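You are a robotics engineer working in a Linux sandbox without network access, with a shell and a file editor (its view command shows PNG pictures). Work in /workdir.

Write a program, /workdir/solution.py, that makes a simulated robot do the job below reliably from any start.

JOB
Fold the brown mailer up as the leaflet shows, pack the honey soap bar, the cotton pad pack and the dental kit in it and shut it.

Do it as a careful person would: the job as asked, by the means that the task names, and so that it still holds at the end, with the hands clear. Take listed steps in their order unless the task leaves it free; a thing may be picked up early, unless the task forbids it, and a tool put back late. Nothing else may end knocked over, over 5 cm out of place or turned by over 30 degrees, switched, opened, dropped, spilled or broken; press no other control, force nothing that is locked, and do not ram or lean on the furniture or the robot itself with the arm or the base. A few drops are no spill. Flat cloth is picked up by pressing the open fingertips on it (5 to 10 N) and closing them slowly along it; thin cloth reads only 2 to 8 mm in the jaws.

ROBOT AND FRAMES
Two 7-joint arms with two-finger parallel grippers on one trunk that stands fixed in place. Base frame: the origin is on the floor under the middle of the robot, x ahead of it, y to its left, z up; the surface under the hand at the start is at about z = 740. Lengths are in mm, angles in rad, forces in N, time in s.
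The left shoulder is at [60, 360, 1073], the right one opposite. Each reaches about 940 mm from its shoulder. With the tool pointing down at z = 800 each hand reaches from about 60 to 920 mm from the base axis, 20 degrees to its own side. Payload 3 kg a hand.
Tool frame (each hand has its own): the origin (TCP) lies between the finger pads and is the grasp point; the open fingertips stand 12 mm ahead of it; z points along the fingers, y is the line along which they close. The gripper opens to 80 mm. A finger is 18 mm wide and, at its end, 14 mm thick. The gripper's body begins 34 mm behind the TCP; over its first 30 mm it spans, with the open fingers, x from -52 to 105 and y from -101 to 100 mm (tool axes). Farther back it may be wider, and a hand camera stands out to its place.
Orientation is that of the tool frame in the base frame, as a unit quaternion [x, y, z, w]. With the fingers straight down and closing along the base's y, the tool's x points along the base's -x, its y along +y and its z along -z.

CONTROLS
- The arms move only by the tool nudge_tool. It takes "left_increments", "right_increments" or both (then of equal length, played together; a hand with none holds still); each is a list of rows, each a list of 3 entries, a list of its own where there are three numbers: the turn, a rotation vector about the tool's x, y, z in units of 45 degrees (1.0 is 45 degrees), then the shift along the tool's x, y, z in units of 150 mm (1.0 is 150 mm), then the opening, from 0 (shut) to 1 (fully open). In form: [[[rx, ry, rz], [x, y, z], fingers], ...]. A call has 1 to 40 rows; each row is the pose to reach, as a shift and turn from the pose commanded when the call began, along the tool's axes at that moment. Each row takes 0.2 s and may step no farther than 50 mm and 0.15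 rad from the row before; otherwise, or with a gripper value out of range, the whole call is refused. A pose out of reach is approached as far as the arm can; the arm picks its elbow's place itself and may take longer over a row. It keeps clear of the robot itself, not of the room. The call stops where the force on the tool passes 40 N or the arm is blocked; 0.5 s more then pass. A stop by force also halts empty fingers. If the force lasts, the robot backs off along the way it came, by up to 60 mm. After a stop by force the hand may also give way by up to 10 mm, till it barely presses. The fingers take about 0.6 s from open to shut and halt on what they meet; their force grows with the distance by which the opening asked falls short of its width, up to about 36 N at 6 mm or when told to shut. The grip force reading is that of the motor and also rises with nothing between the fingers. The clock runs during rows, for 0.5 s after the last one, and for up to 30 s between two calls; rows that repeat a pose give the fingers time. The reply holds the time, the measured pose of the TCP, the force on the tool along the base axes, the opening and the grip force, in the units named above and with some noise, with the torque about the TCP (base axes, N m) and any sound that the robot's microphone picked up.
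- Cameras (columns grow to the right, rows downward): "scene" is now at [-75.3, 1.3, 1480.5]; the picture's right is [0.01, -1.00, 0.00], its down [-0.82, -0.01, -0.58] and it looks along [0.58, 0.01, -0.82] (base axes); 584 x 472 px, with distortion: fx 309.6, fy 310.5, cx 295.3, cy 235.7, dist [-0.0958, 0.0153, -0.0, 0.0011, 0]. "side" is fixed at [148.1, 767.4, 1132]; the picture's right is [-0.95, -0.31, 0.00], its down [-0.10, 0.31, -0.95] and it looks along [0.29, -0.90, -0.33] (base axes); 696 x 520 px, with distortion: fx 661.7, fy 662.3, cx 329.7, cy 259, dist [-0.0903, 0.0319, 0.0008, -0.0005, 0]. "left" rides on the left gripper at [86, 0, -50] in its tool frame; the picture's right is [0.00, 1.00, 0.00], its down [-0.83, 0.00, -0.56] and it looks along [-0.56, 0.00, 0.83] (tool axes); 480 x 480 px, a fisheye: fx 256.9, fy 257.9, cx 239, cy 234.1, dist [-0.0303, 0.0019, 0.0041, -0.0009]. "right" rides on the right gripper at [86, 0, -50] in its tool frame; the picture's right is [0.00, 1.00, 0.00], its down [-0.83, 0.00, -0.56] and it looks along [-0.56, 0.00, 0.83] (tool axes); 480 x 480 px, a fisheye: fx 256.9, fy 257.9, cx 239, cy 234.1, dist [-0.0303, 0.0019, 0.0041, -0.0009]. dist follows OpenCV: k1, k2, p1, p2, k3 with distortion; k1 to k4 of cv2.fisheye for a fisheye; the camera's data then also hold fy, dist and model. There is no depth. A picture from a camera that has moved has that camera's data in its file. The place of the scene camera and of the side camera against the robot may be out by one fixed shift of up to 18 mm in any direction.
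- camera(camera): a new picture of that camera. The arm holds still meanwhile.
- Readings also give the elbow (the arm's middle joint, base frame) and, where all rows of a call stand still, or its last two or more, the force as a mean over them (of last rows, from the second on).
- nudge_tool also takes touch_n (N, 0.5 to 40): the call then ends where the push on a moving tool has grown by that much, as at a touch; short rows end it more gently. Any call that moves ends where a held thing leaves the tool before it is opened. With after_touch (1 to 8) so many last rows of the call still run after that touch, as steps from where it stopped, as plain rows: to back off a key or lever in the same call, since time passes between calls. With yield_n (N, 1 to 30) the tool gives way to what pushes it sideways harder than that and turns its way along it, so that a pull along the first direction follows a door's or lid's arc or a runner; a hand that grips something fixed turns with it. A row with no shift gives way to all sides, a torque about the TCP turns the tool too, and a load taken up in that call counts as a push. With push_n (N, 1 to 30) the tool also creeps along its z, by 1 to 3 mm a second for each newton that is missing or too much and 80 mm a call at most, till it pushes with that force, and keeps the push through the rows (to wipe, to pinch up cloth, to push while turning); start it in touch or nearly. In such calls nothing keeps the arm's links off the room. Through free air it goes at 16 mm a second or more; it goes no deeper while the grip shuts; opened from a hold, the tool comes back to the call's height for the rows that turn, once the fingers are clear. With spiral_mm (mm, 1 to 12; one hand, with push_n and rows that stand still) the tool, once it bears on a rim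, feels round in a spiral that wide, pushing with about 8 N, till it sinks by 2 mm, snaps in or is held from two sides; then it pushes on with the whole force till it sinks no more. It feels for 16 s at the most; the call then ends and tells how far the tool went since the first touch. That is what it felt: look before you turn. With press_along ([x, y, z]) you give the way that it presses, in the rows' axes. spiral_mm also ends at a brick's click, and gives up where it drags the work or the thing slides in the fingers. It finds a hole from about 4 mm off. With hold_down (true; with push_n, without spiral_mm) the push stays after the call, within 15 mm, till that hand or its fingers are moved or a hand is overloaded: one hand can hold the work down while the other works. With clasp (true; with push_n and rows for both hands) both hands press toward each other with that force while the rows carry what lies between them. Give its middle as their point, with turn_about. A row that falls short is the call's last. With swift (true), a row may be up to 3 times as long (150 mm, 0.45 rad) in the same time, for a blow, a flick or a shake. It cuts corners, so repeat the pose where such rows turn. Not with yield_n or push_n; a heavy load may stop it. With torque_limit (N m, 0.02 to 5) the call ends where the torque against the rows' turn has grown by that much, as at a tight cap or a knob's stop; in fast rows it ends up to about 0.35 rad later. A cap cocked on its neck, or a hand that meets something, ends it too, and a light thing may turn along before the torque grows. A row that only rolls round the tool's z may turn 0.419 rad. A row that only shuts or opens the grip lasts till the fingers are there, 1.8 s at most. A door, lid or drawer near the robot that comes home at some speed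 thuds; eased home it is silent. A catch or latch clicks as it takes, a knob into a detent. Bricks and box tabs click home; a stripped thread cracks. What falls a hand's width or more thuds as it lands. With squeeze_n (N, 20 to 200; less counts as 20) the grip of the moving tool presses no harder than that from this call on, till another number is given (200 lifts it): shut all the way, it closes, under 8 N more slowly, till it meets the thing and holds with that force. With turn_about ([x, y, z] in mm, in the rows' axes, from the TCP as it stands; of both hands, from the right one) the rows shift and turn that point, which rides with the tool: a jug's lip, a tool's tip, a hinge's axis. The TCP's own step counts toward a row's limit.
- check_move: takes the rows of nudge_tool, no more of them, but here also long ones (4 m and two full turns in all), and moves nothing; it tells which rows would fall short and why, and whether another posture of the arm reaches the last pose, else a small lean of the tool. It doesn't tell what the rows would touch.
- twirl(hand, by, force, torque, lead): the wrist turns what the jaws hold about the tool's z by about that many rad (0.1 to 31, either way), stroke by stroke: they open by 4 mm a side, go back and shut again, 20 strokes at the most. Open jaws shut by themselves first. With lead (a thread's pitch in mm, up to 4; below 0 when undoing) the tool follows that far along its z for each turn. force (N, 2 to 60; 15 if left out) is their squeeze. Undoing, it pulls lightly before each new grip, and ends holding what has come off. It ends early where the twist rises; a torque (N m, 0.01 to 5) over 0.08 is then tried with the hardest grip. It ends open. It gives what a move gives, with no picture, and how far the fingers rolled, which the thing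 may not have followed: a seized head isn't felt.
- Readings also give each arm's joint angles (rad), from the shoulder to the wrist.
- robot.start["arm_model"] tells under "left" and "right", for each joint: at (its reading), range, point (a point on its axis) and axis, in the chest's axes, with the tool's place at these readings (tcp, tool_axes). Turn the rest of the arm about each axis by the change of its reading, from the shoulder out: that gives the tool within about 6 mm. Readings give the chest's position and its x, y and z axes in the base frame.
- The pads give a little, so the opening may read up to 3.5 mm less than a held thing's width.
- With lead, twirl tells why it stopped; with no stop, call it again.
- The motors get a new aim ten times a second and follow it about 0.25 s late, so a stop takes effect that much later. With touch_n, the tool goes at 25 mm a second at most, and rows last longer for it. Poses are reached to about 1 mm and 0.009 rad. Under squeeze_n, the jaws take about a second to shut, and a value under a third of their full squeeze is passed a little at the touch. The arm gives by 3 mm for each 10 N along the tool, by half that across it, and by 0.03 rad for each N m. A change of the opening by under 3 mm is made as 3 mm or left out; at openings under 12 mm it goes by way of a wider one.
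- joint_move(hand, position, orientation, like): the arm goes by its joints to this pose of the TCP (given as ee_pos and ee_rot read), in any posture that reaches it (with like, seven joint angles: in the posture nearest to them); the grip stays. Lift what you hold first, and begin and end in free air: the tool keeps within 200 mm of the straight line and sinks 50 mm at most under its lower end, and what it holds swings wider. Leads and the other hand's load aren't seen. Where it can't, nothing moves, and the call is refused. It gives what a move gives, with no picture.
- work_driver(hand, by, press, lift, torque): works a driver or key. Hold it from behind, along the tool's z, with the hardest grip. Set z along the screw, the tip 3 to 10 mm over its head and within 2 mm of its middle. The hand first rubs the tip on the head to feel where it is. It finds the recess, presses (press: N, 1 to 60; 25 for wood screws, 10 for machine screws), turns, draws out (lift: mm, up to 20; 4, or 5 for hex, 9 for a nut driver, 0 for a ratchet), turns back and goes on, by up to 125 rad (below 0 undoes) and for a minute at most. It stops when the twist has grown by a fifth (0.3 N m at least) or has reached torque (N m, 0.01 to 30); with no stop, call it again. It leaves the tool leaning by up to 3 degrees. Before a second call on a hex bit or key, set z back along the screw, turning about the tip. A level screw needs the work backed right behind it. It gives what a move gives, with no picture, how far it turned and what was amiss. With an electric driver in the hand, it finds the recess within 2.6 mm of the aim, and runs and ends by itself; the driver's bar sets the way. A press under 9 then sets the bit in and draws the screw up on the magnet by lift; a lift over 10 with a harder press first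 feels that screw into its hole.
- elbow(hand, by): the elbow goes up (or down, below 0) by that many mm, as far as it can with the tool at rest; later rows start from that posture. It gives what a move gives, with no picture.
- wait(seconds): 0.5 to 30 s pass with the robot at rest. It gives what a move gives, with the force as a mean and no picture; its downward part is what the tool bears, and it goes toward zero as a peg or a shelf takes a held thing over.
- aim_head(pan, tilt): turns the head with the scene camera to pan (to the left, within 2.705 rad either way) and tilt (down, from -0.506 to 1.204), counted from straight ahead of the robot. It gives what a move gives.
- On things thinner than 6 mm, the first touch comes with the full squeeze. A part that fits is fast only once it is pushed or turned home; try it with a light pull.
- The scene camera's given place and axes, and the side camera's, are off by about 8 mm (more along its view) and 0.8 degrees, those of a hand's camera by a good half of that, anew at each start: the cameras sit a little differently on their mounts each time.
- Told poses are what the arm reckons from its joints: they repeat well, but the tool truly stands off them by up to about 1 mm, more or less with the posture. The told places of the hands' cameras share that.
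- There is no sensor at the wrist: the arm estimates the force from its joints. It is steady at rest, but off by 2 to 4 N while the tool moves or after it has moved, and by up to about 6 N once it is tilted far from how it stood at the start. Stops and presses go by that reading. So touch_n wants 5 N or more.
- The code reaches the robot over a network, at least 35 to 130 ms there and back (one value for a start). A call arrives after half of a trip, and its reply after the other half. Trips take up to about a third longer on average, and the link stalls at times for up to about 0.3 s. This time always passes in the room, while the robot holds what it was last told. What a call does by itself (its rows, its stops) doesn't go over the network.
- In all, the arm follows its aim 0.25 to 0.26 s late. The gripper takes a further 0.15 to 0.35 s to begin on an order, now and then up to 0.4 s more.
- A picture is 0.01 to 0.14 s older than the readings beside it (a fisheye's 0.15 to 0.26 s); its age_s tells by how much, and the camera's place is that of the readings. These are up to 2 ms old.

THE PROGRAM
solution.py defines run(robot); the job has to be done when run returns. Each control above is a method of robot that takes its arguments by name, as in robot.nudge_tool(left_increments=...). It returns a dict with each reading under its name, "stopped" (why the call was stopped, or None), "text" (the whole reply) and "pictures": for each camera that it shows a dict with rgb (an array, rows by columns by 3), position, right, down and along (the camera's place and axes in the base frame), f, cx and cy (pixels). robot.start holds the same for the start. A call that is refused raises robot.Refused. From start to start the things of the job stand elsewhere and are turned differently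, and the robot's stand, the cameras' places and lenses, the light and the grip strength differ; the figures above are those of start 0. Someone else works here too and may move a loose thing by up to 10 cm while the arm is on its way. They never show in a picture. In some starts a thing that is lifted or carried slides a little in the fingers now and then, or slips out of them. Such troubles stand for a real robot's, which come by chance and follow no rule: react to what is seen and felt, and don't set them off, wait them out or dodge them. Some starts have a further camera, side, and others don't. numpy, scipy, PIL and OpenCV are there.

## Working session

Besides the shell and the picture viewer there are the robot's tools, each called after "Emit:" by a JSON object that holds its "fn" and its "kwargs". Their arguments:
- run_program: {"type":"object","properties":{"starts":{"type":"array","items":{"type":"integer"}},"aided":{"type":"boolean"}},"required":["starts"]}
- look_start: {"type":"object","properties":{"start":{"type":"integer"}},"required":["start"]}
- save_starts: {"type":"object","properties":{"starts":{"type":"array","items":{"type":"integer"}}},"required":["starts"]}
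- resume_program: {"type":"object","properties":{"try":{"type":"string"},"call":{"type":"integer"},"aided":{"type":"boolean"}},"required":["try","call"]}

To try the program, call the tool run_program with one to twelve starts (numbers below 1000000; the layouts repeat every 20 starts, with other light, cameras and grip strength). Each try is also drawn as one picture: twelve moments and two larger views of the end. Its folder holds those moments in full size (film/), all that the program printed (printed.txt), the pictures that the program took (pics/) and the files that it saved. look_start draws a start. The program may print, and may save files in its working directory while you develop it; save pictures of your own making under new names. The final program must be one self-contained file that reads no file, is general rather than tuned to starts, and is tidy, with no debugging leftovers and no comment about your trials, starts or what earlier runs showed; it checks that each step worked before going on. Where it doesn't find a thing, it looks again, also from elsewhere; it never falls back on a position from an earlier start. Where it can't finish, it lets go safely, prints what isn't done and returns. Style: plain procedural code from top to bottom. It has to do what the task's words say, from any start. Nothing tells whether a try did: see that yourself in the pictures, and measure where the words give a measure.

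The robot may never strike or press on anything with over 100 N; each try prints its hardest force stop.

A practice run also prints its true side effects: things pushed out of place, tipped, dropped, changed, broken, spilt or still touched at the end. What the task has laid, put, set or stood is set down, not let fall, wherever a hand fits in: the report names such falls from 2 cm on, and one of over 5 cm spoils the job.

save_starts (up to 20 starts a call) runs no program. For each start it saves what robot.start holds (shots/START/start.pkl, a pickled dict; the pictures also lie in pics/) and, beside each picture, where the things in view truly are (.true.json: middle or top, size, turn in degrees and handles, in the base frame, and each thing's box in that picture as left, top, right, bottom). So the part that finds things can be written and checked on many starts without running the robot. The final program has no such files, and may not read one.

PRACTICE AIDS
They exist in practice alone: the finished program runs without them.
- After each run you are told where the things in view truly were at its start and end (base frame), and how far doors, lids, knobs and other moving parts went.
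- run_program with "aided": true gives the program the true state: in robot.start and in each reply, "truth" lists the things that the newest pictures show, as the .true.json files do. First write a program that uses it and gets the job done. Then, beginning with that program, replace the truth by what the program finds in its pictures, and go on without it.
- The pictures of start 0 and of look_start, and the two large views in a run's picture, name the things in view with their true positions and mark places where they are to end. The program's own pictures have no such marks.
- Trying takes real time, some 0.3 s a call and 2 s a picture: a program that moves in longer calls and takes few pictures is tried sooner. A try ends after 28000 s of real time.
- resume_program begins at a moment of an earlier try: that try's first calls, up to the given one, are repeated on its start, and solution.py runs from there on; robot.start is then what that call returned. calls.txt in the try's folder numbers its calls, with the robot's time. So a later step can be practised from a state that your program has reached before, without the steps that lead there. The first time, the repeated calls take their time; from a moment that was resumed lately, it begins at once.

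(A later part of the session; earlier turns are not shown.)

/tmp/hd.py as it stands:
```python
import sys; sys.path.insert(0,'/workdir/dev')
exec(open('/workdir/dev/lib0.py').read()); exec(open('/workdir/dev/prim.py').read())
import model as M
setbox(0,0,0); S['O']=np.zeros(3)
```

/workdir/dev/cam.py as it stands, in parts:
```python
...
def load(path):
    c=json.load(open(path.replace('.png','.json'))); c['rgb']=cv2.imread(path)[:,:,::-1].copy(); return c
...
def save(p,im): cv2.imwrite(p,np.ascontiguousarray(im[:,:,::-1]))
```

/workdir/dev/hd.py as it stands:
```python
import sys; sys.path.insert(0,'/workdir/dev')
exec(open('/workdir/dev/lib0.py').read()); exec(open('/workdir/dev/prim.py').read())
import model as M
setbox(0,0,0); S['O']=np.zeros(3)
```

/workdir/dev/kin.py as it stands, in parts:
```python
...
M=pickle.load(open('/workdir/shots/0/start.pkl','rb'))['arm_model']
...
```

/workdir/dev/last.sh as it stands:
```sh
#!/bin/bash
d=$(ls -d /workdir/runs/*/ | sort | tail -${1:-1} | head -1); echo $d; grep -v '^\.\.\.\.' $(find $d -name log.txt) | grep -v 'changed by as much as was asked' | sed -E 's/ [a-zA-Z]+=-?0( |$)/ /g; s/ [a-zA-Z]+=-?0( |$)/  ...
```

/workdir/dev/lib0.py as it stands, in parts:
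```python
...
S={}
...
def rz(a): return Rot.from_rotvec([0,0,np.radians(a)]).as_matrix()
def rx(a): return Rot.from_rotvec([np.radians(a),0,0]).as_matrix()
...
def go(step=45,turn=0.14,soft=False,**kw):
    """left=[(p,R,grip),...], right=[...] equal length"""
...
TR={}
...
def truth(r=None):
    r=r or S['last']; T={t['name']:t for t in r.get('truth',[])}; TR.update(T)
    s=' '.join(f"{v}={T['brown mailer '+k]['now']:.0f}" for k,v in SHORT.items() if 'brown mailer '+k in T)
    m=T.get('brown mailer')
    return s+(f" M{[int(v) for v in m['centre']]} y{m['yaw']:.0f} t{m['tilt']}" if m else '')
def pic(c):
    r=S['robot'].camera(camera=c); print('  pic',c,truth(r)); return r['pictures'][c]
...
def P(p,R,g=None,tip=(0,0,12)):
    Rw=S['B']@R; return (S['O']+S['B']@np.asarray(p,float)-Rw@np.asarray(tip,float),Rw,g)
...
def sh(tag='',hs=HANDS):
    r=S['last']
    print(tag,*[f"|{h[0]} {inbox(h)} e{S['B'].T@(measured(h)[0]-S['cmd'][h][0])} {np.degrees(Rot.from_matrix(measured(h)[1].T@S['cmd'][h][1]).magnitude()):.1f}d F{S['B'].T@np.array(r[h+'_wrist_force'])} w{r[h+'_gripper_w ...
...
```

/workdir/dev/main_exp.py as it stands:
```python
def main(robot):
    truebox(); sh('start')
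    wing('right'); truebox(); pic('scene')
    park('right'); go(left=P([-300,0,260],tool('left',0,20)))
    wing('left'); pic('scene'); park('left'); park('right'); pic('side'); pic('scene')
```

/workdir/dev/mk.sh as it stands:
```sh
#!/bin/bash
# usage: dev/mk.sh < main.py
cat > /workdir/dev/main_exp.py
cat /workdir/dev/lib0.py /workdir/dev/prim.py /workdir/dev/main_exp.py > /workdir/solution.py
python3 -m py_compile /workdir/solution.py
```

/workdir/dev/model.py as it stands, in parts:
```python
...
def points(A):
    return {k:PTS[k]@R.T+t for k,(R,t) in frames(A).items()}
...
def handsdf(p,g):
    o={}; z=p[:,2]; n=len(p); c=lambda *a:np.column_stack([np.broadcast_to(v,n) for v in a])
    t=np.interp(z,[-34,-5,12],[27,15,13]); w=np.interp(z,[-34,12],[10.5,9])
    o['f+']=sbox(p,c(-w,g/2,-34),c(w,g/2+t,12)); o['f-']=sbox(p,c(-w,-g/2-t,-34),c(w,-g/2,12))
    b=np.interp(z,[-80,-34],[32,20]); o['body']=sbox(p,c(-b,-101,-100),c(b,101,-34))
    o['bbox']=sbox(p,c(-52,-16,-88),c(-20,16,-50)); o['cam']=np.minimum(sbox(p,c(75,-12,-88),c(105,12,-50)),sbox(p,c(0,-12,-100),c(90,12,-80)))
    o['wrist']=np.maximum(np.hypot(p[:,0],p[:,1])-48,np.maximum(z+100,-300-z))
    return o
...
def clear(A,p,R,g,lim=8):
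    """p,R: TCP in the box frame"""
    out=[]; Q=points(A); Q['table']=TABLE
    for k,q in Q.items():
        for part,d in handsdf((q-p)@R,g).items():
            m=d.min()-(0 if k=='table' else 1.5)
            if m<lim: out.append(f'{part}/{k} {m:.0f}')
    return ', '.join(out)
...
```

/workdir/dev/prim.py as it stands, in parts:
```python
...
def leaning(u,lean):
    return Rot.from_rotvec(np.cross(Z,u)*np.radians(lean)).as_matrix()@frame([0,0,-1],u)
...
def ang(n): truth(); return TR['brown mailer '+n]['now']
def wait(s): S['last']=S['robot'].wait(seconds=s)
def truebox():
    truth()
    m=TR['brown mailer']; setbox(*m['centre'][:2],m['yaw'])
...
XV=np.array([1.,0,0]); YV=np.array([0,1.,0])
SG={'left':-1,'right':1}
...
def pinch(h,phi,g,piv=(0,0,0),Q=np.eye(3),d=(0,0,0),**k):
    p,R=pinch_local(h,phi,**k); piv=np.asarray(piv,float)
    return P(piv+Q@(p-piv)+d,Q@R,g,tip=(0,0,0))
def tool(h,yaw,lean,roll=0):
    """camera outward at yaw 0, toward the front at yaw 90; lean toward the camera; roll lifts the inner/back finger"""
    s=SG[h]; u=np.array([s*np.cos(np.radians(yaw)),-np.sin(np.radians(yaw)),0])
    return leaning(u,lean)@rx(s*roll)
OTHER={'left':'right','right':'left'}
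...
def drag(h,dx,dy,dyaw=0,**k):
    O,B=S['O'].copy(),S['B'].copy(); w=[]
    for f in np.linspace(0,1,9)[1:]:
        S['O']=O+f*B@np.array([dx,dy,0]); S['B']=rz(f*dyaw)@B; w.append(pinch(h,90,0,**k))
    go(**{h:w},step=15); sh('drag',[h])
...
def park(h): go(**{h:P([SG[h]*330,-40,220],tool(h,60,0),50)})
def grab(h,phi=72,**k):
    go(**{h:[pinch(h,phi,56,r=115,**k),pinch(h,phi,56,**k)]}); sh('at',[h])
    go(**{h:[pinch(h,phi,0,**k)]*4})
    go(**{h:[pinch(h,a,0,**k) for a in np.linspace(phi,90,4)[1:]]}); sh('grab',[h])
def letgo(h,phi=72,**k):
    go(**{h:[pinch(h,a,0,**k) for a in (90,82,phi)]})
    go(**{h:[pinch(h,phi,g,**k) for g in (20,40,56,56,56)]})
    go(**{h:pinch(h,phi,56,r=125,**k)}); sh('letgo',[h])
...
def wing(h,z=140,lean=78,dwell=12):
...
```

```bash
cd /workdir; dev/last.sh | sed -E 's/ (lfe|rfe|lbe|rbe|lo|ro|lt|rt|li|ri)=[0-9]+//g' | cut -c1-260
```

```text
/workdir/runs/054_start18/
start |l [-330. -42.2 219.8] e[0. 0. 0.] 0.0d F[2.5 1.5 -0.9] w49 q[-0.2 -0.1 0.8 0.1] |r [330.3 -42. 216.1] e[0. 0. 0.] 0.0d F[1.4 -1.3 0.2] w50 q[-1.9 0.4 0.8 -1.2] rw=1 M[510, -165, 741] y-85 t0
at |l [63. 60. 196.] e[-0. 0.1 -1.1] 0.3d F[0.9 0.8 -1.4] w70 q[-0. 0.1 1.1 -0.7] |r [127.1 42. 140.2] e[0.1 0.6 0.2] 0.2d F[1.6 0.3 -1.1] w78 q[-2. 0.3 1. -2.1] F=89 B=89 rw=1 M[510, -165, 741] y-85 t0
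held |l [63.1 59.9 196.8] e[0.1 0. -0.3] 0.4d F[0.4 1.2 -1.6] w3 q[-0. 0.1 1.1 -0.7] F=89 B=89 rw=1 M[510, -165, 742] y-85 t0
(127, 58, 0) |r [126.8 20.5 140.1] e[-0.2 1. 0.1] 0.2d F[0.6 2. -0.7] w78 q[-2. 0.3 1. -2.2] F=89 B=89 rw=1 M[510, -165, 742] y-85 t0
(122, 40, 0) |r [122.5 2.4 140.6] e[0.5 0.8 0.6] 0.3d F[2.5 4. -0.2] w78 q[-2. 0.3 0.9 -2.2] F=89 B=89 L=-1 rw=26 M[506, -164, 742] y-85 t0
(108, 23, 0) |r [108.4 -14.9 140.1] e[0.4 0.6 0.1] 0.1d F[3.5 2.2 -0.9] w78 q[-2. 0.3 0.9 -2.2] F=89 B=89 L=-1 T=1 rw=61 M[505, -164, 743] y-85 t1
(89, 12, 3) |r [87.4 -25.7 140.7] e[0.5 0.7 0.7] 0.0d F[3.1 3.1 -1.8] w78 q[-1.9 0.4 0.8 -2.2] F=89 B=89 L=-1 T=1 rw=91 M[505, -164, 743] y-85 t1
(67, 9, 8) |r [62.6 -28.2 140.6] e[1.1 0.9 0.6] 0.3d F[4.4 1.5 -1.4] w78 q[-1.9 0.4 0.6 -2.2] F=89 B=89 L=-1 T=1 rw=121 M[505, -164, 743] y-85 t1
(53, 22, 14) |r [43.8 -15.3 140.5] e[0.4 -0. 0.5] 0.3d F[3.1 0.8 -0.4] w78 q[-1.9 0.5 0.4 -2.3] F=89 B=89 L=-1 T=1 rw=147 M[509, -164, 742] y-85 t0
(48, 36, 16) |r [36.7 -1.2 140. ] e[-0.3 -0.2 0. ] 0.1d F[0.7 -0.9 0.1] w78 q[-1.9 0.5 0.3 -2.3] F=89 B=89 rw=169 M[511, -165, 742] y-85 t0
(48, 44, 16) |r [36.2 6.8 140.5] e[-0.8 -0.2 0.5] 0.3d F[-0.6 -2.8 -1.2] w79 q[-1.9 0.5 0.4 -2.3] F=89 B=90 L=4 T=-3 rw=172 M[523, -163, 742] y-85 t0
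dwell |l [62.7 61.9 197.5] e[-0.3 2. 0.4] 0.8d F[2.9 3.9 -1.7] w3 q[-0. 0.1 1.1 -0.7] |r [36.3 6.9 140.4] e[-0.6 -0. 0.4] 0.3d F[-0.7 -2. -1.5] w79 q[-1.9 0.5 0.4 -2.3] F=89 B=91 L=4 T=-5 rw=172 M[527, -163, 742] y-85 t1
 pic side F=89 B=91 L=4 T=-5 rw=172 M[527, -163, 742] y-85 t1
rest |r [229.8 -33.7 140.4] e[-0.2 -0.2 0.4] 0.3d F[0.1 2.5 -1.2] w80 q[-2. 0.2 1.2 -2.2] F=89 B=91 T=-2 rw=103 M[514, -165, 742] y-85 t0
free |l [-58.9 60.9 285.6] e[0.1 -0.5 -0.5] 0.2d F[1.3 2.7 -2.3] w70 q[-0.1 0.1 1.1 -0.8] F=89 B=91 T=-2 rw=103 M[514, -165, 741] y-85 t0
 pic scene F=89 B=91 T=-2 rw=103 M[514, -165, 741] y-85 t0
at |l [-127.1 41.9 139.5] e[-0.1 0.4 -0.5] 0.2d F[0.9 -0.4 -3.8] w80 q[-0.3 2. 1.3 -2.7] |r [-62.6 60.1 197.9] e[0.5 0.4 0.7] 0.3d F[1.1 -1.7 0.7] w71 q[-1.2 0.7 1. -1.7] F=89 B=91 T=-2 rw=103 M[514, -165, 741] y-85 t0
held |r [-62.6 60.2 198. ] e[0.5 0.4 0.8] 0.4d F[1.1 -1.6 0.9] w3 q[-1.2 0.7 1. -1.7] F=89 B=91 T=-1 rw=103 M[516, -164, 742] y-85 t1
(127, 58, 0) |l [-127.3 20.2 139.8] e[-0.3 0.7 -0.2] 0.3d F[0.1 1.7 -2.4] w80 q[-0.2 2. 1.2 -2.7] F=89 B=91 T=-1 lw=1 rw=103 M[516, -164, 742] y-85 t0
(122, 40, 0) |l [-123.2 3.2 140.2] e[-1.2 1.7 0.2] 0.3d F[-1.9 4.2 -2.4] w80 q[-0.2 2.1 1.2 -2.7] F=89 B=91 L=-1 T=-1 lw=25 rw=103 M[515, -165, 742] y-85 t0
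(108, 23, 0) |l [-109.1 -14.9 139.8] e[-1.1 0.6 -0.2] 0.2d F[-1.1 2.6 -1.8] w80 q[-0.2 2.1 1.2 -2.7] F=89 B=90 L=-2 lw=60 rw=103 M[513, -166, 742] y-85 t1
(89, 12, 3) |l [-88.2 -25.8 139.5] e[-1.3 0.7 -0.5] 0.1d F[-1.3 1.4 -2.1] w80 q[-0.2 2.2 1.1 -2.8] F=89 B=90 L=-1 lw=90 rw=103 M[511, -166, 743] y-85 t1
(67, 9, 8) |l [-62.3 -28.6 139.6] e[-0.9 0.5 -0.4] 0.3d F[-2.2 0.7 -2.1] w80 q[-0.1 2.4 1.1 -2.8] F=89 B=90 L=-1 lw=121 rw=103 M[512, -166, 743] y-85 t1
(53, 22, 14) |l [-44.3 -15.4 139.2] e[-1. -0.2 -0.8] 0.4d F[-0.3 -0.5 -3.7] w80 q[-0.1 2.5 1. -2.8] F=89 B=90 L=-1 T=-1 lw=146 rw=103 M[517, -166, 742] y-85 t0
(48, 36, 16) |l [-37.6 -1.3 139.2] e[-0.6 -0.3 -0.8] 0.4d F[1.7 -2.5 -2.5] w80 q[-0.1 2.6 1. -2.8] F=89 B=90 T=-1 lw=168 rw=103 M[519, -164, 742] y-85 t0
(48, 44, 16) |l [-36.5 5.6 139.4] e[0.5 -1.4 -0.6] 0.2d F[1. -5.8 -2.2] w79 q[-0.1 2.5 1. -2.8] F=89 B=90 L=3 T=-3 lw=172 rw=103 M[526, -164, 742] y-85 t0
dwell |l [-36.5 5.6 139.4] e[0.5 -1.4 -0.6] 0.2d F[0.8 -5.7 -2.2] w79 q[-0.1 2.5 1. -2.8] |r [-62.6 61.8 198.4] e[0.5 2. 1.2] 0.3d F[1.5 3.5 0.9] w3 q[-1.2 0.7 1. -1.7] F=89 B=90 L=3 T=-3 lw=172 rw=103 M[527, -164, 742] y-85 t0
 pic side F=89 B=90 L=3 T=-3 lw=172 rw=103 M[527, -164, 742] y-85 t0
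rest |l [-229.9 -33.1 140.2] e[0.1 0.3 0.3] 0.6d F[1.3 -0.8 -2.1] w80 q[-0.3 1.9 1.3 -2.8] F=90 B=90 T=-2 lw=103 rw=103 M[518, -164, 742] y-85 t0
free |r [59.4 61.7 287. ] e[0.5 0.4 0.8] 0.3d F[0. -2. -1.3] w70 q[-1.6 0.5 1.1 -1.7] F=90 T=-2 lw=103 rw=103 M[518, -164, 741] y-85 t0
 pic scene F=90 T=-2 lw=103 rw=103 M[518, -164, 741] y-85 t0
 pic side lw=103 rw=103 M[518, -164, 741] y-85 t0
 pic scene lw=103 rw=103 M[518, -164, 741] y-85 t0
```

```bash
cd /workdir
cat > /tmp/t.py <<'E'
exec(open('/workdir/dev/hd.py').read())
A=dict(F=89,B=89,lfe=90,rfe=90,lbe=90,rbe=90,lo=90,ro=90,lt=84,rt=84,li=96,ri=96)
def mind(Q,p,R,g): return min(d.min() for d in M.handsdf((Q-p)@R,g).values())-1.5
for L in (-25,-33,-45,-60):
    Q=np.vstack(list(M.points({**A,'L':L,'T':-L}).values())); Q=Q[(Q[:,2]>40)]
    for Y in (-16,-10,-4):
        best=None
        for tau in (0,5,10,15,20,25,30):
            R=rx(tau)@tool('left',0,0)
            for z in range(20,70,2):
                p=np.array([0,Y,z])-12*R[:,2]
                if mind(Q,p,R,33)>2:
                    if best is None or z<best[0]: best=(z,tau)
                    break
        print('kit L',L,'Y',Y,best)
    for Y in (24,30):
        best=None
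        for lean in (0,5,10,15,20):
          for roll in (0,4,8,12):
            R=tool('left',90,lean,roll)
            for z in range(10,50,2):
                p=np.array([-34,Y,z])-12*R[:,2]
                if mind(Q,p,R,71)>2:
                    if best is None or z<best[0]: best=(z,lean,roll)
                    break
        print('soap L',L,'Y',Y,best)
E
python3 /tmp/t.py; python3 - <<'E'
import pickle
s=pickle.load(open('/workdir/shots/18/start.pkl','rb'))
for h in ('left','right'): print([j['range'] for j in s['arm_model'][h]['joints']] if 'joints' in s['arm_model'][h] else s['arm_model'][h])
E
cat dev/kin.py
```

```text
kit L -25 Y -16 (48, 10)
kit L -25 Y -10 (46, 15)
kit L -25 Y -4 (46, 20)
soap L -25 Y 24 (20, 15, 12)
soap L -25 Y 30 (32, 10, 8)
kit L -33 Y -16 (48, 10)
kit L -33 Y -10 (44, 10)
kit L -33 Y -4 (38, 15)
soap L -33 Y 24 (20, 15, 12)
soap L -33 Y 30 (26, 10, 8)
kit L -45 Y -16 (42, 5)
kit L -45 Y -10 (40, 10)
kit L -45 Y -4 (36, 10)
soap L -45 Y 24 (20, 5, 8)
soap L -45 Y 30 (26, 5, 8)
kit L -60 Y -16 (40, 0)
kit L -60 Y -10 (32, 5)
kit L -60 Y -4 (34, 10)
soap L -60 Y 24 (20, 5, 8)
soap L -60 Y 30 (20, 5, 8)
{'at': [0.22201, 0.02967, 0.09687, 2.17276, -0.00524, 0.93829, 0.32184], 'range': [[-2.86234, 2.86234], [-1.72788, 1.72788], [-2.86234, 2.86234], [0.10472, 3.03687], [-2.86234, 2.86234], [-0.57596, 3.12414], [-3.64774, 2.07694]], 'point': [[60.0, 360.0, 0.0], [60.0, 360.0, 0.0], [69.1, 357.9, 315.9], [147.5, 332.1, 313.4], [487.9, 219.2, 153.3], [487.9, 219.2, 153.3], [571.5, 191.5, 46.4]], 'axis': [[0.0, 0.0, -1.0], [0.2203, 0.9754, 0.0], [-0.0289, 0.0065, -0.9996], [0.3135, 0.9496, -0.0029], [-0.766, 0.2546, 0.5903], [0.3164, 0.9486, 0.0014], [-0.0014, -0.001, 1.0]], 'slides': [False, False, False, False, False, False, False], 'tcp': [571.7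, 191.6, -53.6], 'tool_axes': [[-1.0, 0.0001, -0.0014], [0.0001, 1.0, 0.001], [0.0014, 0.001, -1.0]]}
{'at': [0.10629, 0.02618, 0.09041, 2.30925, -0.00367, 0.80652, 0.19897], 'range': [[-2.86234, 2.86234], [-1.72788, 1.72788], [-2.86234, 2.86234], [0.10472, 3.03687], [-2.86234, 2.86234], [-0.57596, 3.12414], [-3.64774, 2.07694]], 'point': [[60.0, -360.0, 0.0], [60.0, -360.0, 0.0], [68.2, -359.1, 315.9], [149.1, -343.0, 313.7], [476.8, -277.2, 107.4], [476.8, -277.2, 107.4], [563.0, -259.8, 0.4]], 'axis': [[0.0, 0.0, 1.0], [-0.1061, 0.9944, 0.0], [0.0261, 0.0028, 0.9997], [-0.1954, 0.9807, 0.0024], [0.7074, 0.1426, -0.6923], [-0.1979, 0.9802, -0.0002], [-0.0003, -0.0003, -1.0]], 'slides': [False, False, False, False, False, False, False], 'tcp': [563.0, -259.8, -99.6], 'tool_axes': [[-1.0, -0.0002, 0.0003], [-0.0002, 1.0, -0.0003], [-0.0003, -0.0003, -1.0]]}
import numpy as np, pickle
from scipy.spatial.transform import Rotation as Rot
M=pickle.load(open('/workdir/shots/0/start.pkl','rb'))['arm_model']
def rot(a,t):
    K=np.array([[0,-a[2],a[1]],[a[2],0,-a[0]],[-a[1],a[0],0]]); return np.eye(3)+np.sin(t)*K+(1-np.cos(t))*K@K
class Arm:
    def __init__(s,h):
        m=M[h]; s.h=h; s.at=np.array(m['at']); s.lo,s.hi=np.array(m['range']).T
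        s.pt=np.array(m['point'])+[0,0,1073]; s.ax=np.array(m['axis']); s.ax/=np.linalg.norm(s.ax,axis=1)[:,None]
        s.tcp=np.array(m['tcp'])+[0,0,1073]; s.R=np.array(m['tool_axes']).T
    def fk(s,q):
        R=np.eye(3); t=np.zeros(3); P=[];A=[];T=[]
        for i in range(7):
            p=R@s.pt[i]+t; a=R@s.ax[i]; P.append(p);A.append(a)
            Q=rot(a,q[i]-s.at[i]); R=Q@R; t=Q@(t-p)+p; T.append((R,t))
        return R@s.tcp+t,R@s.R,np.array(P),np.array(A)
    def ik(s,p,R,q,it=40,pull=0.15):
        q=q.copy(); mid=(s.lo+s.hi)/2; half=(s.hi-s.lo)/2
        for k in range(it):
            x,Rx,P,A=s.fk(q); e=np.r_[(p-x)/300,Rot.from_matrix(R@Rx.T).as_rotvec()]
            J=np.vstack([np.cross(A,x-P).T/300,A.T]); Ji=J.T@np.linalg.inv(J@J.T+1e-4*np.eye(6))
            u=(q-mid)/half; g=-u**7*3-np.array([0,0,.3*q[2],0,0,0,0])
            dq=Ji@e+(np.eye(7)-Ji@J)@g*pull*(k<it-4)
            q=np.clip(q+dq*min(1,0.3/(abs(dq).max()+1e-9)),s.lo,s.hi)
        x,Rx,_,_=s.fk(q)
        return q,np.linalg.norm(p-x)+300*Rot.from_matrix(R@Rx.T).magnitude()
    def margin(s,q): return np.minimum(q-s.lo,s.hi-q)
    def solve(s,p,R):
        best=None
        for q7 in (-2.8,-0.8,1.2):
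            q=s.at.copy(); q[6]=q7
            q,e=s.ik(p,R,q)
            sc=s.margin(q).min()-e
            if best is None or sc>best[0]: best=(sc,q,e)
        return best[1:]
ARM={h:Arm(h) for h in ('left','right')}
```

```bash
cd /workdir; cat >> dev/prim.py <<'E'
HL=np.array([0,57.5,66.5])
def tp(h,X,g,L,tilt=0,r=31,lean=5):
    K=HL+X*XV+111.6*(rx(L)@Z)
    return P(K+r*(rx(tilt)@Z),rx(tilt)@tool(h,0,lean),g,tip=(0,0,0))
def lidback(top=-65,rest=-42,X=45):
    h='right'; H=[h]
    go(right=[tp(h,X+60,70,0,r=110),tp(h,X,70,0,r=90),tp(h,X,70,0)]); go(right=[tp(h,X,0,0)]*5); sh('held')
    for a,b in ((0,-25),(-25,-50),(-50,top)):
        go(right=[tp(h,X,0,L) for L in np.linspace(a,b,7)[1:]]); sh(f'L{b}')
    wait(12)
    go(right=[tp(h,X,0,L) for L in np.linspace(top,rest,7)[1:]]); sh('rest',H)
    go(right=[tp(h,X,g,rest) for g in (30,70,70,70)]); sh('open',H); go(right=tp(h,X,70,rest,r=100))
def pick(name,grip_along_long,off=0,lean=0,near=180):
    h='left'; t=TR[name]; c=np.array(t['centre'],float); print(t)
    az=t['yaw']+(90 if grip_along_long else 0); az=(az-near+90)%180+near-90
    u=rz(az)@XV; R=leaning(u,lean); p=c+off*u-12*R[:,2]
    go(left=[(p+120*Z,R,80),(p+30*Z,R,80),(p,R,80)])
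    go(left=[(p,R,0)]*6,squeeze_n=20); sh('grip',[h])
    go(left=[(p+20*Z,R,0),(p+130*Z,R,0)])
    return S['last']['left_gripper_width']
def place(p,R,w,name):
    h='left'; p=np.array(p,float); up=-R[:,2]
    go(left=[P(p+[-100,-40,130],R,0),P(p+95*up,R,0),P(p+25*up,R,0)]); go(left=[P(p,R,0)]*2,step=4); sh('down',[h]); print(TR[name]['centre'])
    go(left=[P(p,R,w+7)]*4); sh('open',[h]); print(TR[name]['centre'])
    go(left=[P(p+20*up,R,w+7),P(p+95*up,R,w+7),P(p+[-100,-40,130],R,w+7)]); sh('out',[h])
    t=TR[name]; print(S['B'].T@(np.array(t['centre'])-S['O']),t['yaw'],t['tilt'])
def pack():
    w=pick('honey soap bar',True,0,8); place((-34,29,24),tool('left',90,8,6),w,'honey soap bar'); truebox()
    w=pick('cotton pad pack',True,0,8); place((34,28,24),tool('left',90,8,-6),w,'cotton pad pack'); truebox()
    w=pick('dental kit',False,38,16,near=90); place((-38,-12,43),rx(10)@tool('left',0,0),w,'dental kit'); truebox()
E
dev/mk.sh <<'E'
def main(robot):
    truebox(); sh('start')
    grab('left',88,X=60,out=20); drag('left',-55,-60,0,X=60,out=20); go(left=[pinch('left',89,0,d=(0,0,-5),X=60,out=20)]*3); truebox()
    lidback(); letgo('left',88,X=60,out=20); park('right'); park('left'); pic('scene'); truebox(); print('MARK')
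    pack(); park('left'); pic('scene'); pic('side')
E
```

```text
(no output)
```

Emit:
{"fn": "resume_program", "kwargs": {"try": "053_start18", "call": 176, "aided": true}}

```text
start 18: the program ran to its end; ended at 564 s after 44 calls; force stops 0; side effects: none; picture: runs/055_start18/film.png
truly, at the start (base frame, mm): brown mailer middle [505.0, -161.0, 741.0], turned -86.0 degrees; honey soap bar middle [500.0, 195.0, 753.0], turned -99.0 degrees; brown mailer inside top [509.0, -160.0, 743.0], turned -86.0 degrees; cotton pad pack middle [578.0, 167.0, 752.0], turned -106.0 degrees; dental kit middle [648.0, 143.0, 752.0], turned -112.0 degrees; brown mailer right back ear middle [603.0, -274.0, 741.0], turned to 0.0 degrees (shut 90.0, open 0.0); brown mailer right outer wall middle [515.0, -291.0, 741.0], turned to -0.0 degrees (shut 90.0, open 0.0); brown mailer right wall top middle [518.0, -327.0, 741.0], turned to 0.0 degrees (shut 90.0, open 0.0); brown mailer back wall middle [595.0, -154.0, 741.0], turned to -0.0 degrees (shut 90.0, open 0.0); brown mailer right inner wall middle [520.0, -362.0, 741.0], turned to 0.0 degrees (shut 90.0, open 0.0); brown mailer right lid wing middle [692.0, -258.0, 741.0], turned to 0.0 degrees (shut 90.0, open 0.0); brown mailer right front ear middle [426.0, -288.0, 741.0], turned to -0.0 degrees (shut 90.0, open 0.0); welcome goods tray middle [571.0, 170.0, 744.0], turned -109.0 degrees; brown mailer lid middle [683.0, -147.0, 741.0], turned to -0.0 degrees (shut 90.0, open 0.0); brown mailer front wall middle [415.0, -168.0, 741.0], turned to 0.0 degrees (shut 90.0, open 0.0); brown mailer left back ear middle [584.0, -34.0, 741.0], turned to 0.0 degrees (shut 90.0, open 0.0)
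truly, at the end (base frame, mm): brown mailer middle [434.0, -141.0, 741.0], turned -87.0 degrees; honey soap bar middle [462.0, -102.0, 752.0], turned -86.0 degrees; brown mailer inside top [438.0, -141.0, 743.0], turned -87.0 degrees; cotton pad pack middle [465.0, -178.0, 751.0], turned -87.0 degrees; dental kit middle [425.0, -114.0, 757.0], turned -87.0 degrees; brown mailer right lid wing middle [530.0, -247.0, 852.0], turned to 0.6 degrees (shut 90.0, open 0.0); brown mailer right wall top middle [440.0, -237.0, 807.0], turned to 81.8 degrees (shut 90.0, open 0.0); brown mailer left lid wing middle [517.0, -25.0, 853.0], turned to 1.4 degrees (shut 90.0, open 0.0); brown mailer right outer wall middle [440.0, -240.0, 774.0], turned to 89.6 degrees (shut 90.0, open 0.0); brown mailer left wall top middle [429.0, -46.0, 807.0], turned to 84.1 degrees (shut 90.0, open 0.0); brown mailer right inner wall middle [439.0, -233.0, 775.0], turned to 97.5 degrees (shut 90.0, open 0.0); welcome goods tray middle [571.0, 170.0, 744.0], turned -110.0 degrees; brown mailer left outer wall middle [429.0, -43.0, 774.0], turned to 89.6 degrees (shut 90.0, open 0.0); brown mailer left inner wall middle [429.0, -50.0, 775.0], turned to 95.2 degrees (shut 90.0, open 0.0); brown mailer tuck flap middle [557.0, -134.0, 926.0], turned to 34.5 degrees (shut 90.0, open 0.0); brown mailer lid middle [524.0, -136.0, 852.0], turned to -35.6 degrees (shut 90.0, open 0.0)
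truly, parts that move: brown mailer right back ear turns from 90 (shut) to 0 (open) degrees: 0 at the start, 0 to 0 on the way, 0 at the end; brown mailer right outer wall turns from 90 (shut) to 0 (open) degrees: -0 at the start, -0 to 89.6 on the way, 89.6 at the end; brown mailer right wall top turns from 90 (shut) to 0 (open) degrees: 0 at the start, 0 to 81.8 on the way, 81.8 at the end; brown mailer back wall turns from 90 (shut) to 0 (open) degrees: -0 at the start, -0 to 90.3 on the way, 90 at the end; brown mailer right inner wall turns from 90 (shut) to 0 (open) degrees: 0 at the start, 0 to 97.5 on the way, 97.5 at the end; brown mailer right lid wing turns from 90 (shut) to 0 (open) degrees: 0 at the start, 0 to 0.6 on the way, 0.6 at the end; brown mailer right front ear turns from 90 (shut) to 0 (open) degrees: -0 at the start, -0 to -0 on the way, -0 at the end; brown mailer lid turns from 90 (shut) to 0 (open) degrees: -0 at the start, -60.9 to -0 on the way, -35.6 at the end
```

```bash
cd /workdir; cat > dev/last2.sh <<'E'
#!/bin/bash
/workdir/dev/last.sh $1 | sed -E 's/ (lfe|rfe|lbe|rbe|lo|ro|lt|rt|li|ri|F|B)=-?[0-9]+//g' | cut -c1-260
E
chmod +x dev/last2.sh; dev/last2.sh
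```

```text
/workdir/runs/055_start18/
start |l [-330. -42.2 219.8] e[0. 0. 0.] 0.0d F[2.5 1.5 -0.9] w49 q[-0.2 -0.1 0.8 0.1] |r [330.3 -42. 216.1] e[0. 0. 0.] 0.0d F[1.4 -1.3 0.2] w50 q[-1.9 0.4 0.8 -1.2] rw=1 M[510, -165, 741] y-85 t0
at |l [-56.7 -57.6 36. ] e[-0.8 1.1 -0.2] 0.1d F[0.5 1.4 -1. ] w55 q[0.2 0.6 0.1 -1.2] M[510, -165, 741] y-85 t0
grab |l [-56.1 -56.7 35.9] e[-0.2 0.7 -0.3] 0.3d F[0.8 2.3 -0.9] w3 q[0.2 0.6 0.2 -1.2] M[511, -166, 742] y-85 t0
drag |l [-56.3 -56.1 36. ] e[-0.4 1.4 -0.2] 0.3d F[1.1 2.1 -1.8] w3 q[0.4 0.7 0. -1.3] M[447, -116, 742] y-85 t0
held |l [-56.6 -58.4 35.5] e[-0. 1.2 4.3] 0.4d F[-0.6 1.9 7. ] w3 q[0.4 0.7 -0. -1.3] |r [43.9 57.3 197.7] e[-0. -0.2 0.6] 0.2d F[0.6 0.3 -0.4] w3 q[-1.5 0.5 0.8 -1.6] rw=1 M[447, -116, 742] y-85 t1
L-25 |l [-56.5 -57.9 35.5] e[0.1 1.7 4.3] 0.3d F[0.2 2.1 8.3] w3 q[0.4 0.7 -0. -1.3] |r [43.2 104.4 188.7] e[-0.7 -0.1 2. ] 0.8d F[-1.5 -4.5 3.1] w3 q[-1.2 0.6 0.9 -1.7] L=-14 T=17 rw=1 M[447, -116, 741] y-85 t0
L-50 |l [-56.5 -58. 35.4] e[0.1 1.6 4.2] 0.3d F[-0.3 2.2 7.9] w3 q[0.4 0.7 -0. -1.3] |r [43.6 144.6 160. ] e[-0.3 1.7 2.8] 0.5d F[-2.3 -1.9 5.8] w3 q[-1. 0.7 0.9 -1.8] L=-44 T=46 rw=1 M[447, -116, 741] y-85 t0
L-65 |l [-56.5 -58. 35.4] e[0.1 1.6 4.2] 0.4d F[-0.4 1.8 8.2] w3 q[0.4 0.7 -0. -1.3] |r [43.5 160.2 135.8] e[-0.4 1.7 3. ] 0.5d F[-2.3 0.3 6. ] w3 q[-1. 0.8 0.9 -1.8] L=-60 T=61 rw=1 M[447, -116, 741] y-85 t0
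rest |r [44.1 132.3 168.8] e[0.1 0.2 0.4] 0.3d F[1. 1.4 0.3] w3 q[-1.1 0.7 0.9 -1.8] L=-39 T=40 rw=1 M[447, -116, 742] y-85 t0
open |r [44. 132.4 169.3] e[0. 0.2 0.9] 0.2d F[1.3 1.6 0.7] w70 q[-1.1 0.7 0.9 -1.8] L=-36 T=35 rw=1 M[447, -116, 742] y-85 t0
letgo |l [-56.5 -60.9 114.1] e[-0.6 0.5 -1. ] 0.4d F[0.1 0.3 -3.1] w56 q[0.2 0.6 0.1 -1.1] L=-34 T=35 rw=1 M[447, -117, 741] y-85 t0
 pic scene T=35 rw=1 M[447, -117, 741] y-85 t0
MARK
{'name': 'honey soap bar', 'centre': [500.0, 195.0, 753.0], 'size': [66.0, 44.0, 18.0], 'yaw': -99.0, 'tilt': 0, 'foot_top_z': [744.0, 762.0]}
grip |l [-306.8 81. 13. ] e[-0.6 0.9 0. ] 0.4d F[1. 2.1 -1.8] w66 q[-0.1 -0.2 0. 0.4] rw=1 M[447, -117, 741] y-85 t0
down |l [-34.9 30.1 23.2] e[-0.9 1. -0.8] 0.4d F[1.6 0.6 -1.5] w66 q[0.1 -0.5 0.6 1.3] L=-34 M[447, -117, 744] y-85 t3
[473.0, -80.0, 763.0]
open |l [-34.7 29.9 23.6] e[-0.7 0.9 -0.4] 0.4d F[1.4 0.7 -1. ] w72 q[0.1 -0.5 0.6 1.3] L=-34 M[447, -113, 743] y-86 t2
[475.0, -78.0, 753.0]
out |l [-134.3 -10.4 153.9] e[-0.3 0.5 -0.1] 0.4d F[2.3 1.7 -1. ] w72 q[0.2 -0.3 0.6 1.2] L=-34 T=35 M[447, -113, 741] y-86 t0
[-36.5 30.3 12. ] -85.0 0
{'name': 'cotton pad pack', 'centre': [578.0, 167.0, 752.0], 'size': [58.0, 46.0, 17.0], 'yaw': -106.0, 'tilt': 0, 'foot_top_z': [744.0, 761.0]}
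grip |l [-270.5 151.3 12.7] e[-0.3 1. 0.7] 0.3d F[0.8 1.5 -2.3] w56 q[0. -0.2 0.2 0.2] L=-34 rw=1 M[447, -113, 741] y-86 t0
down |l [33.7 28.7 26.9] e[-0.2 0.7 2.9] 0.6d F[-1.6 0.1 6.1] w56 q[0.1 -0.3 0.4 1.2] L=-34 rw=1 M[447, -113, 741] y-86 t0
[477.0, -145.0, 767.0]
open |l [33.6 28.6 27.3] e[-0.3 0.6 3.3] 0.7d F[-0.2 -0.2 3.1] w63 q[0.1 -0.3 0.4 1.2] L=-34 rw=1 M[447, -113, 741] y-86 t0
[477.0, -145.0, 751.0]
out |l [-65.9 -11.9 153.9] e[0.1 0.1 -0.1] 0.1d F[1.8 -0.3 -1.4] w63 q[0.2 -0.2 0.4 1.1] L=-34 T=35 M[447, -113, 741] y-86 t0
[34. 27.7 11. ] -87.0 0
{'name': 'dental kit', 'centre': [648.0, 143.0, 752.0], 'size': [105.0, 28.0, 17.0], 'yaw': -112.0, 'tilt': 0, 'foot_top_z': [744.0, 761.0]}
grip |l [-275.7 235.8 12.8] e[-0.1 0.7 0.8] 0.2d F[1.3 2.8 -1.7] w27 q[0.5 -0.1 0.6 -1.7] L=-34 rw=1 M[447, -113, 741] y-86 t0
down |l [-37.8 -11.1 44.4] e[0.1 0.8 1.4] 0.5d F[-1.2 0.5 3. ] w27 q[0.4 -0.8 0.5 0. ] L=-38 lw=1 M[434, -141, 741] y-87 t0
[437.0, -114.0, 778.0]
open |l [-37.7 -11.3 44.5] e[0.2 0.6 1.5] 0.6d F[0.3 1. -0.6] w34 q[0.4 -0.9 0.5 0. ] L=-37 lw=1 M[434, -141, 741] y-87 t0
[425.0, -114.0, 757.0]
out |l [-138.4 -51.5 172.5] e[-0.4 0.5 -0.5] 0.1d F[2.1 3. -2.9] w34 q[0.7 -0.2 0.5 -0.5] L=-36 T=34 lw=1 rw=1 M[434, -141, 741] y-87 t0
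[-0.5 -22. 17. ] -87.0 90
 pic scene T=34 lw=1 rw=1 M[434, -141, 741] y-87 t0
 pic side T=34 lw=1 rw=1 M[434, -141, 741] y-87 t0
```

```bash
cd /workdir; tail -22 runs/055_start18/calls.txt | tr '\n' ';'; ls runs/055_start18/film; python3 -c "
from PIL import Image
import glob
f=sorted(glob.glob('runs/055_start18/pics/*.png'))
a=Image.open([x for x in f if 'scene' in x][-1]).crop((220,130,440,310)).resize((660,540),Image.LANCZOS)
b=Image.open(sorted(glob.glob('runs/055_start18/film/*.png'))[-2]); print(b.size); b=b.resize((int(b.width*540/b.height),540))
W=Image.new('RGB',(660+b.width,540)); W.paste(a,(0,0)); W.paste(b,(660,0)); W.save('/tmp/v.png')"
```

```text
199 514.7 s nudge_tool;200 517.9 s nudge_tool;201 520.0 s nudge_tool;202 521.6 s nudge_tool;203 524.0 s nudge_tool;204 526.7 s nudge_tool;205 528.9 s nudge_tool;206 530.9 s nudge_tool;207 534.2 s nudge_tool;208 536.4 s nudge_tool;209 538.7 s nudge_tool;210 541.0 s nudge_tool;211 546.2 s nudge_tool;212 548.8 s nudge_tool;213 550.8 s nudge_tool;214 554.5 s nudge_tool;215 556.7 s nudge_tool;216 558.7 s nudge_tool;217 561.0 s nudge_tool;218 564.0 s nudge_tool;219 564.1 s camera;220 564.1 s camera;00_455s.png
01_455s.png
02_490s.png
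03_490s.png
04_508s.png
05_508s.png
06_536s.png
07_536s.png
08_564s.png
09_564s.png
10_564s.png
11_564s.png
(640, 400)
```

View /tmp/v.png

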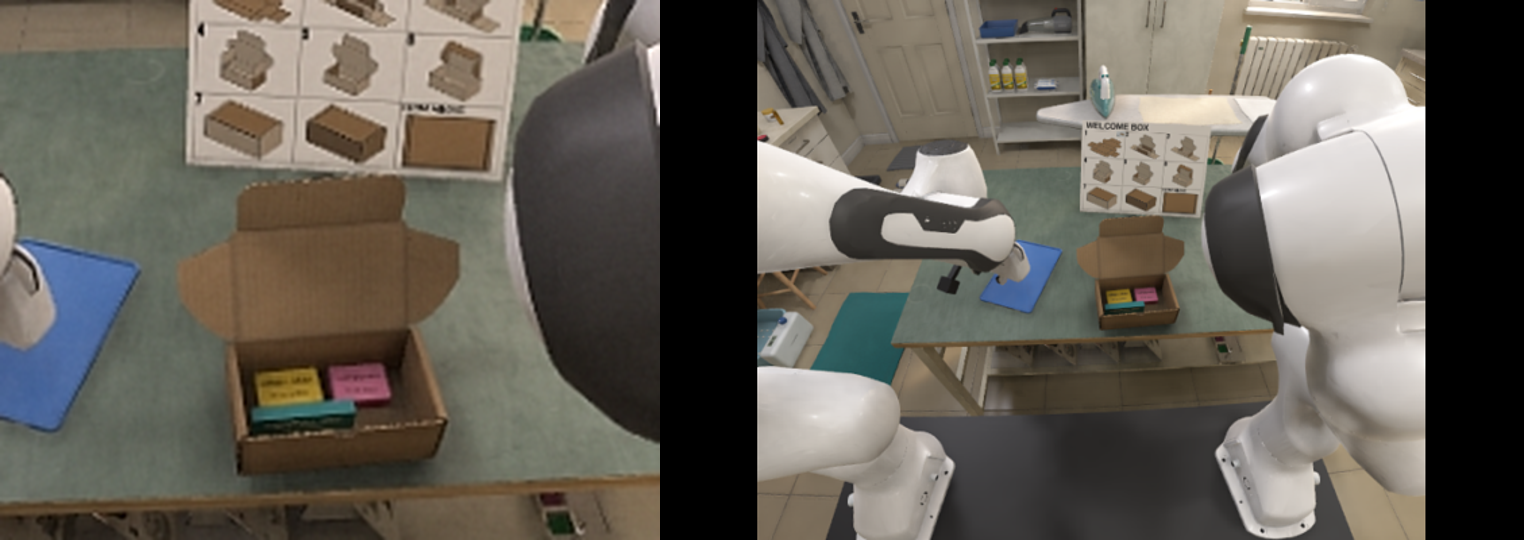

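```bash
cd /workdir; sed -n 190,199p runs/055_start18/calls.txt | tr '\n' ';'; cat > /tmp/t.py <<'E'
exec(open('/workdir/dev/hd.py').read())
A=dict(F=89,B=89,lfe=90,rfe=90,lbe=90,rbe=90,lo=90,ro=90,lt=84,rt=84,li=96,ri=96,L=-34,T=35)
for p,R,g in (((-34.9,30.1,23.2),tool('left',90,8,6),66),((33.7,28.7,26.9),tool('left',90,8,-6),56),((-38,-12,43),rx(10)@tool('left',0,0),34)):
    print(M.clear(A,*P(p,R,g),lim=12))
E
python3 /tmp/t.py; ls runs/055_start18/pics; python3 -c "
from PIL import Image
a=Image.open('runs/053_start18/pics/222_side.png').crop((330,190,560,360)).resize((920,680),Image.LANCZOS); a.save('/tmp/v.png')"
```

```text
190 495.1 s nudge_tool;191 497.1 s nudge_tool;192 499.5 s nudge_tool;193 501.1 s nudge_tool;194 504.5 s nudge_tool;195 507.9 s nudge_tool;196 508.0 s camera;197 510.6 s nudge_tool;198 512.7 s nudge_tool;199 514.7 s nudge_tool;cam/F 4, body/B 12, body/L 12, bbox/L 0, f+/lbe 7, body/lbe 10, f+/lo 9, body/lo 5, f+/lt 2, body/lt 3, f+/li 2, body/li 3
cam/F 8, bbox/L 3, body/ro 9, f-/rt 10, body/rt 7, f-/ri 10, body/ri 7
f-/F 2, body/L 4
225_side.json
225_side.png
246_scene.json
246_scene.png
270_scene.json
270_scene.png
271_side.json
271_side.png
```

View /tmp/v.png

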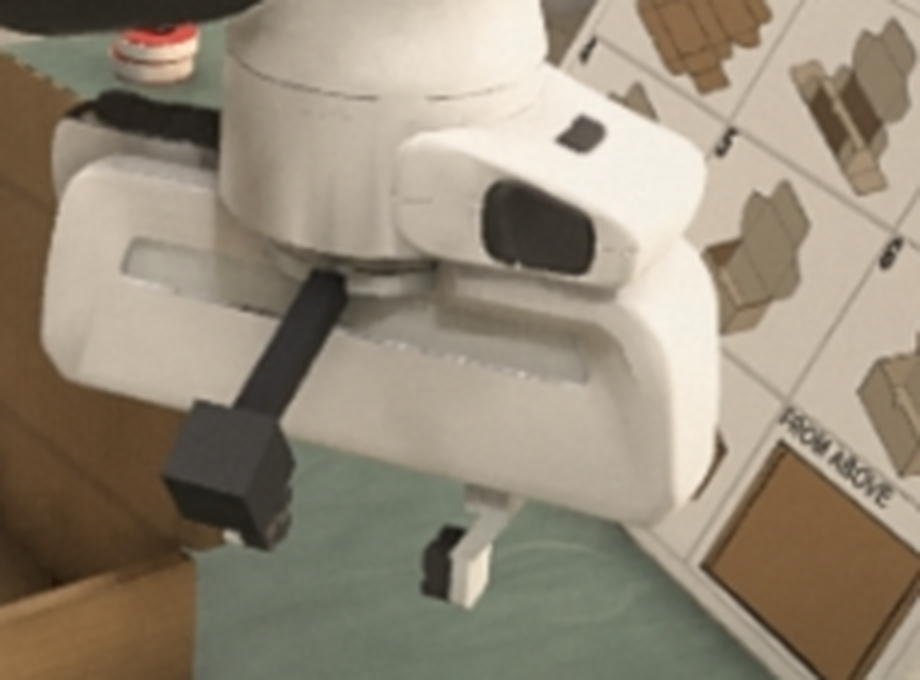

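```bash
cd /workdir; python3 - <<'E'
s=open('dev/prim.py').read()
s=s[:s.index('def lidback(')]
s+='''def lidback(top=-66,rest=-38,X=45,tilt=16):
    h='right'; H=[h]; k=dict(lean=0)
    go(right=[tp(h,X+60,70,0,r=110),tp(h,X,70,0,r=90),tp(h,X,70,0,**k)]); go(right=[tp(h,X,0,0,**k)]*5)
    go(right=[tp(h,X,0,L,tilt*L/top,**k) for L in np.linspace(0,top,19)[1:]]); sh('top')
    wait(12)
    go(right=[tp(h,X,0,L,t,**k) for L,t in zip(np.linspace(top,rest,7),np.linspace(tilt,8,7))]); sh('rest',H)
    go(right=[tp(h,X,g,rest,8,**k) for g in (30,70,70,70)]); sh('open',H); go(right=tp(h,X,70,rest,8,r=100))
def pick(name,grip_along_long,off=0,lean=0,near=180):
    h='left'; t=TR[name]; c=np.array(t['centre'],float)
    az=t['yaw']+(90 if grip_along_long else 0); az=(az-near+90)%180+near-90
    u=rz(az)@XV; R=leaning(u,lean); p=c+off*u-12*R[:,2]
    go(left=[(p+200*Z,R,80),(p+30*Z,R,80),(p,R,80)])
    go(left=[(p,R,0)]*6,squeeze_n=20)
    go(left=[(p+20*Z,R,0),(p+220*Z,R,0)])
    return S['last']['left_gripper_width']
def place(p,R,w,name):
    h='left'; p=np.array(p,float); up=-R[:,2]
    go(left=[P(p+[0,-50,210],R,0),P(p+100*up+[0,-10,0],R,0),P(p+40*up,R,0)]); go(left=[P(p,R,0)]*2,step=6); sh('down',[h]); print(TR[name]['centre'])
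    go(left=[P(p,R,w+7)]*4); sh('open',[h])
    go(left=[P(p+40*up,R,w+7),P(p+100*up+[0,-10,0],R,w+7),P(p+[0,-50,210],R,w+7)]); truebox()
    t=TR[name]; print(S['B'].T@(np.array(t['centre'])-S['O']),t['yaw'],t['tilt'],truth())
def pack():
    w=pick('honey soap bar',True,12,3); place((-33,17,25),tool('left',90,3,7),w,'honey soap bar')
    w=pick('cotton pad pack',True,12,3); place((35,17,25),tool('left',90,3,-7),w,'cotton pad pack')
    w=pick('dental kit',False,38,17,near=90); place((-38,-11,43),rx(11)@tool('left',0,0),w,'dental kit')
WING=((127,58,0),(122,40,0),(108,23,0),(89,12,3),(67,9,8),(53,22,14),(49,31,16))
def wing2(h,L,tilt,lean=78,dwell=12):
    H=[h]; o=OTHER[h]; s=SG[h]
    def at(X,Y,psi,z=140,g=80): return P(HL+rx(L)@(np.array([s*X,Y,z])-HL),rx(L)@tool(h,psi,lean),g,tip=(0,-s*g/2,12))
    def t(X,g,r=31): return tp(o,s*X,g,L,tilt,r=r)
    go(**{o:[t(20,70,110),t(62,70,90),t(62,70)],h:[at(260,60,0,240),at(200,85,0),at(127,80,0)]}); sh('at')
    go(**{o:[t(62,0)]*5},squeeze_n=200); sh('held',[o])
    go(**{h:[at(*k) for k in WING[:3]]},step=6); sh('3',H)
    go(**{h:[at(*k) for k in WING[3:]]},step=6)
    wait(dwell); sh('dwell')
    go(**{h:[at(*k) for k in WING[-2:2:-1]]+[at(130,5,0),at(230,5,0)]},step=15); sh('rest',H)
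    go(**{o:[t(62,g) for g in (30,70,70,70)]}); go(**{o:[t(62,70,90),t(-60,70,120)]}); sh('free',[o])
def Kp(L): return HL+111.6*(rx(L)@Z)
def palm(p,ahead,tilt=0,X=15,g=80):
    return P(p+X*XV,rx(tilt)@tool('right',0,0),g,tip=(0,ahead-g/2,-34))
def stop(Y,z=45,X=-25): return P([X,Y,z],tool('left',90,38),70,tip=(-9,0,12))
def presstuck(L0,T0,L1=-30):
    R=['right']; t0=Kp(L0)+58.5*(rx(L0+T0)@Z); t1=Kp(L1)+58.5*(rx(86)@Z)
    go(right=[palm(t0+70*Z,60,-15),palm(t0+10*Z,60,-15)],left=[stop(-150,150),stop(-100,50),stop(-62)]); sh('above')
    for f in (0.2,0.5,0.8,1):
        go(right=palm(t0+(t1-t0)*f+1.5*Z,60,-15+11*f),step=4); sh(f'press{f}',R)
    wait(12); sh('dwell')
def swing():
    R=['right']
    def at(L,dz=-0.5): return palm(Kp(L)+(1.5+dz)*Z,1.5+46*np.tan(np.radians(max(L,0))),min(0,(L+10)/5))
    for a,b in ((-30,-15),(-15,0),(0,15),(15,25)):
        go(right=[at(L) for L in np.linspace(a,b,6)[1:]]); sh(f'L{b}')
    go(left=[stop(-100,50),stop(-170,120),P([-330,-40,220],tool('left',60,0),50)]); sh('alone',R)
def fingers(L,r,g,X=15):
    return P(HL+X*XV+rx(L)@[0,1.5,r],tool('right',0,0),g,tip=(0,-g/2,12))
def enter():
    R=['right']
    for k in ((30,75,80),(38,88,80),(46,90,80),(46,90,56),(49,72,60),(52,54,68),(55,40,75),(58,29,80),(63,27,80),(68,28,80),(74,28,80)):
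        go(right=[fingers(*k)]*2,step=4); sh(str(k),R)
    pic('side')
'''
open('dev/prim.py','w').write(s)
E
dev/mk.sh <<'E'
def main(robot):
    truebox()
    grab('left',88,X=60,out=20); drag('left',-55,-60,0,X=60,out=20); go(left=[pinch('left',89,0,d=(0,0,-5),X=60,out=20)]*3); truebox()
    lidback(); letgo('left',88,X=60,out=20); park('right'); park('left'); pic('scene'); truebox(); print('MARK')
    pack(); park('left'); pic('scene'); truebox()
    L,T=ang('lid'),ang('tuck flap'); print(L,T)
    wing2('right',L,L+T); park('right'); go(left=P([-300,0,260],tool('left',0,20))); truebox()
    wing2('left',L,L+T); park('left'); park('right'); pic('scene'); truebox(); print('MARK')
    L,T=ang('lid'),ang('tuck flap'); print(L,T)
    presstuck(L,T); swing(); enter()
E
```

```text
(no output)
```

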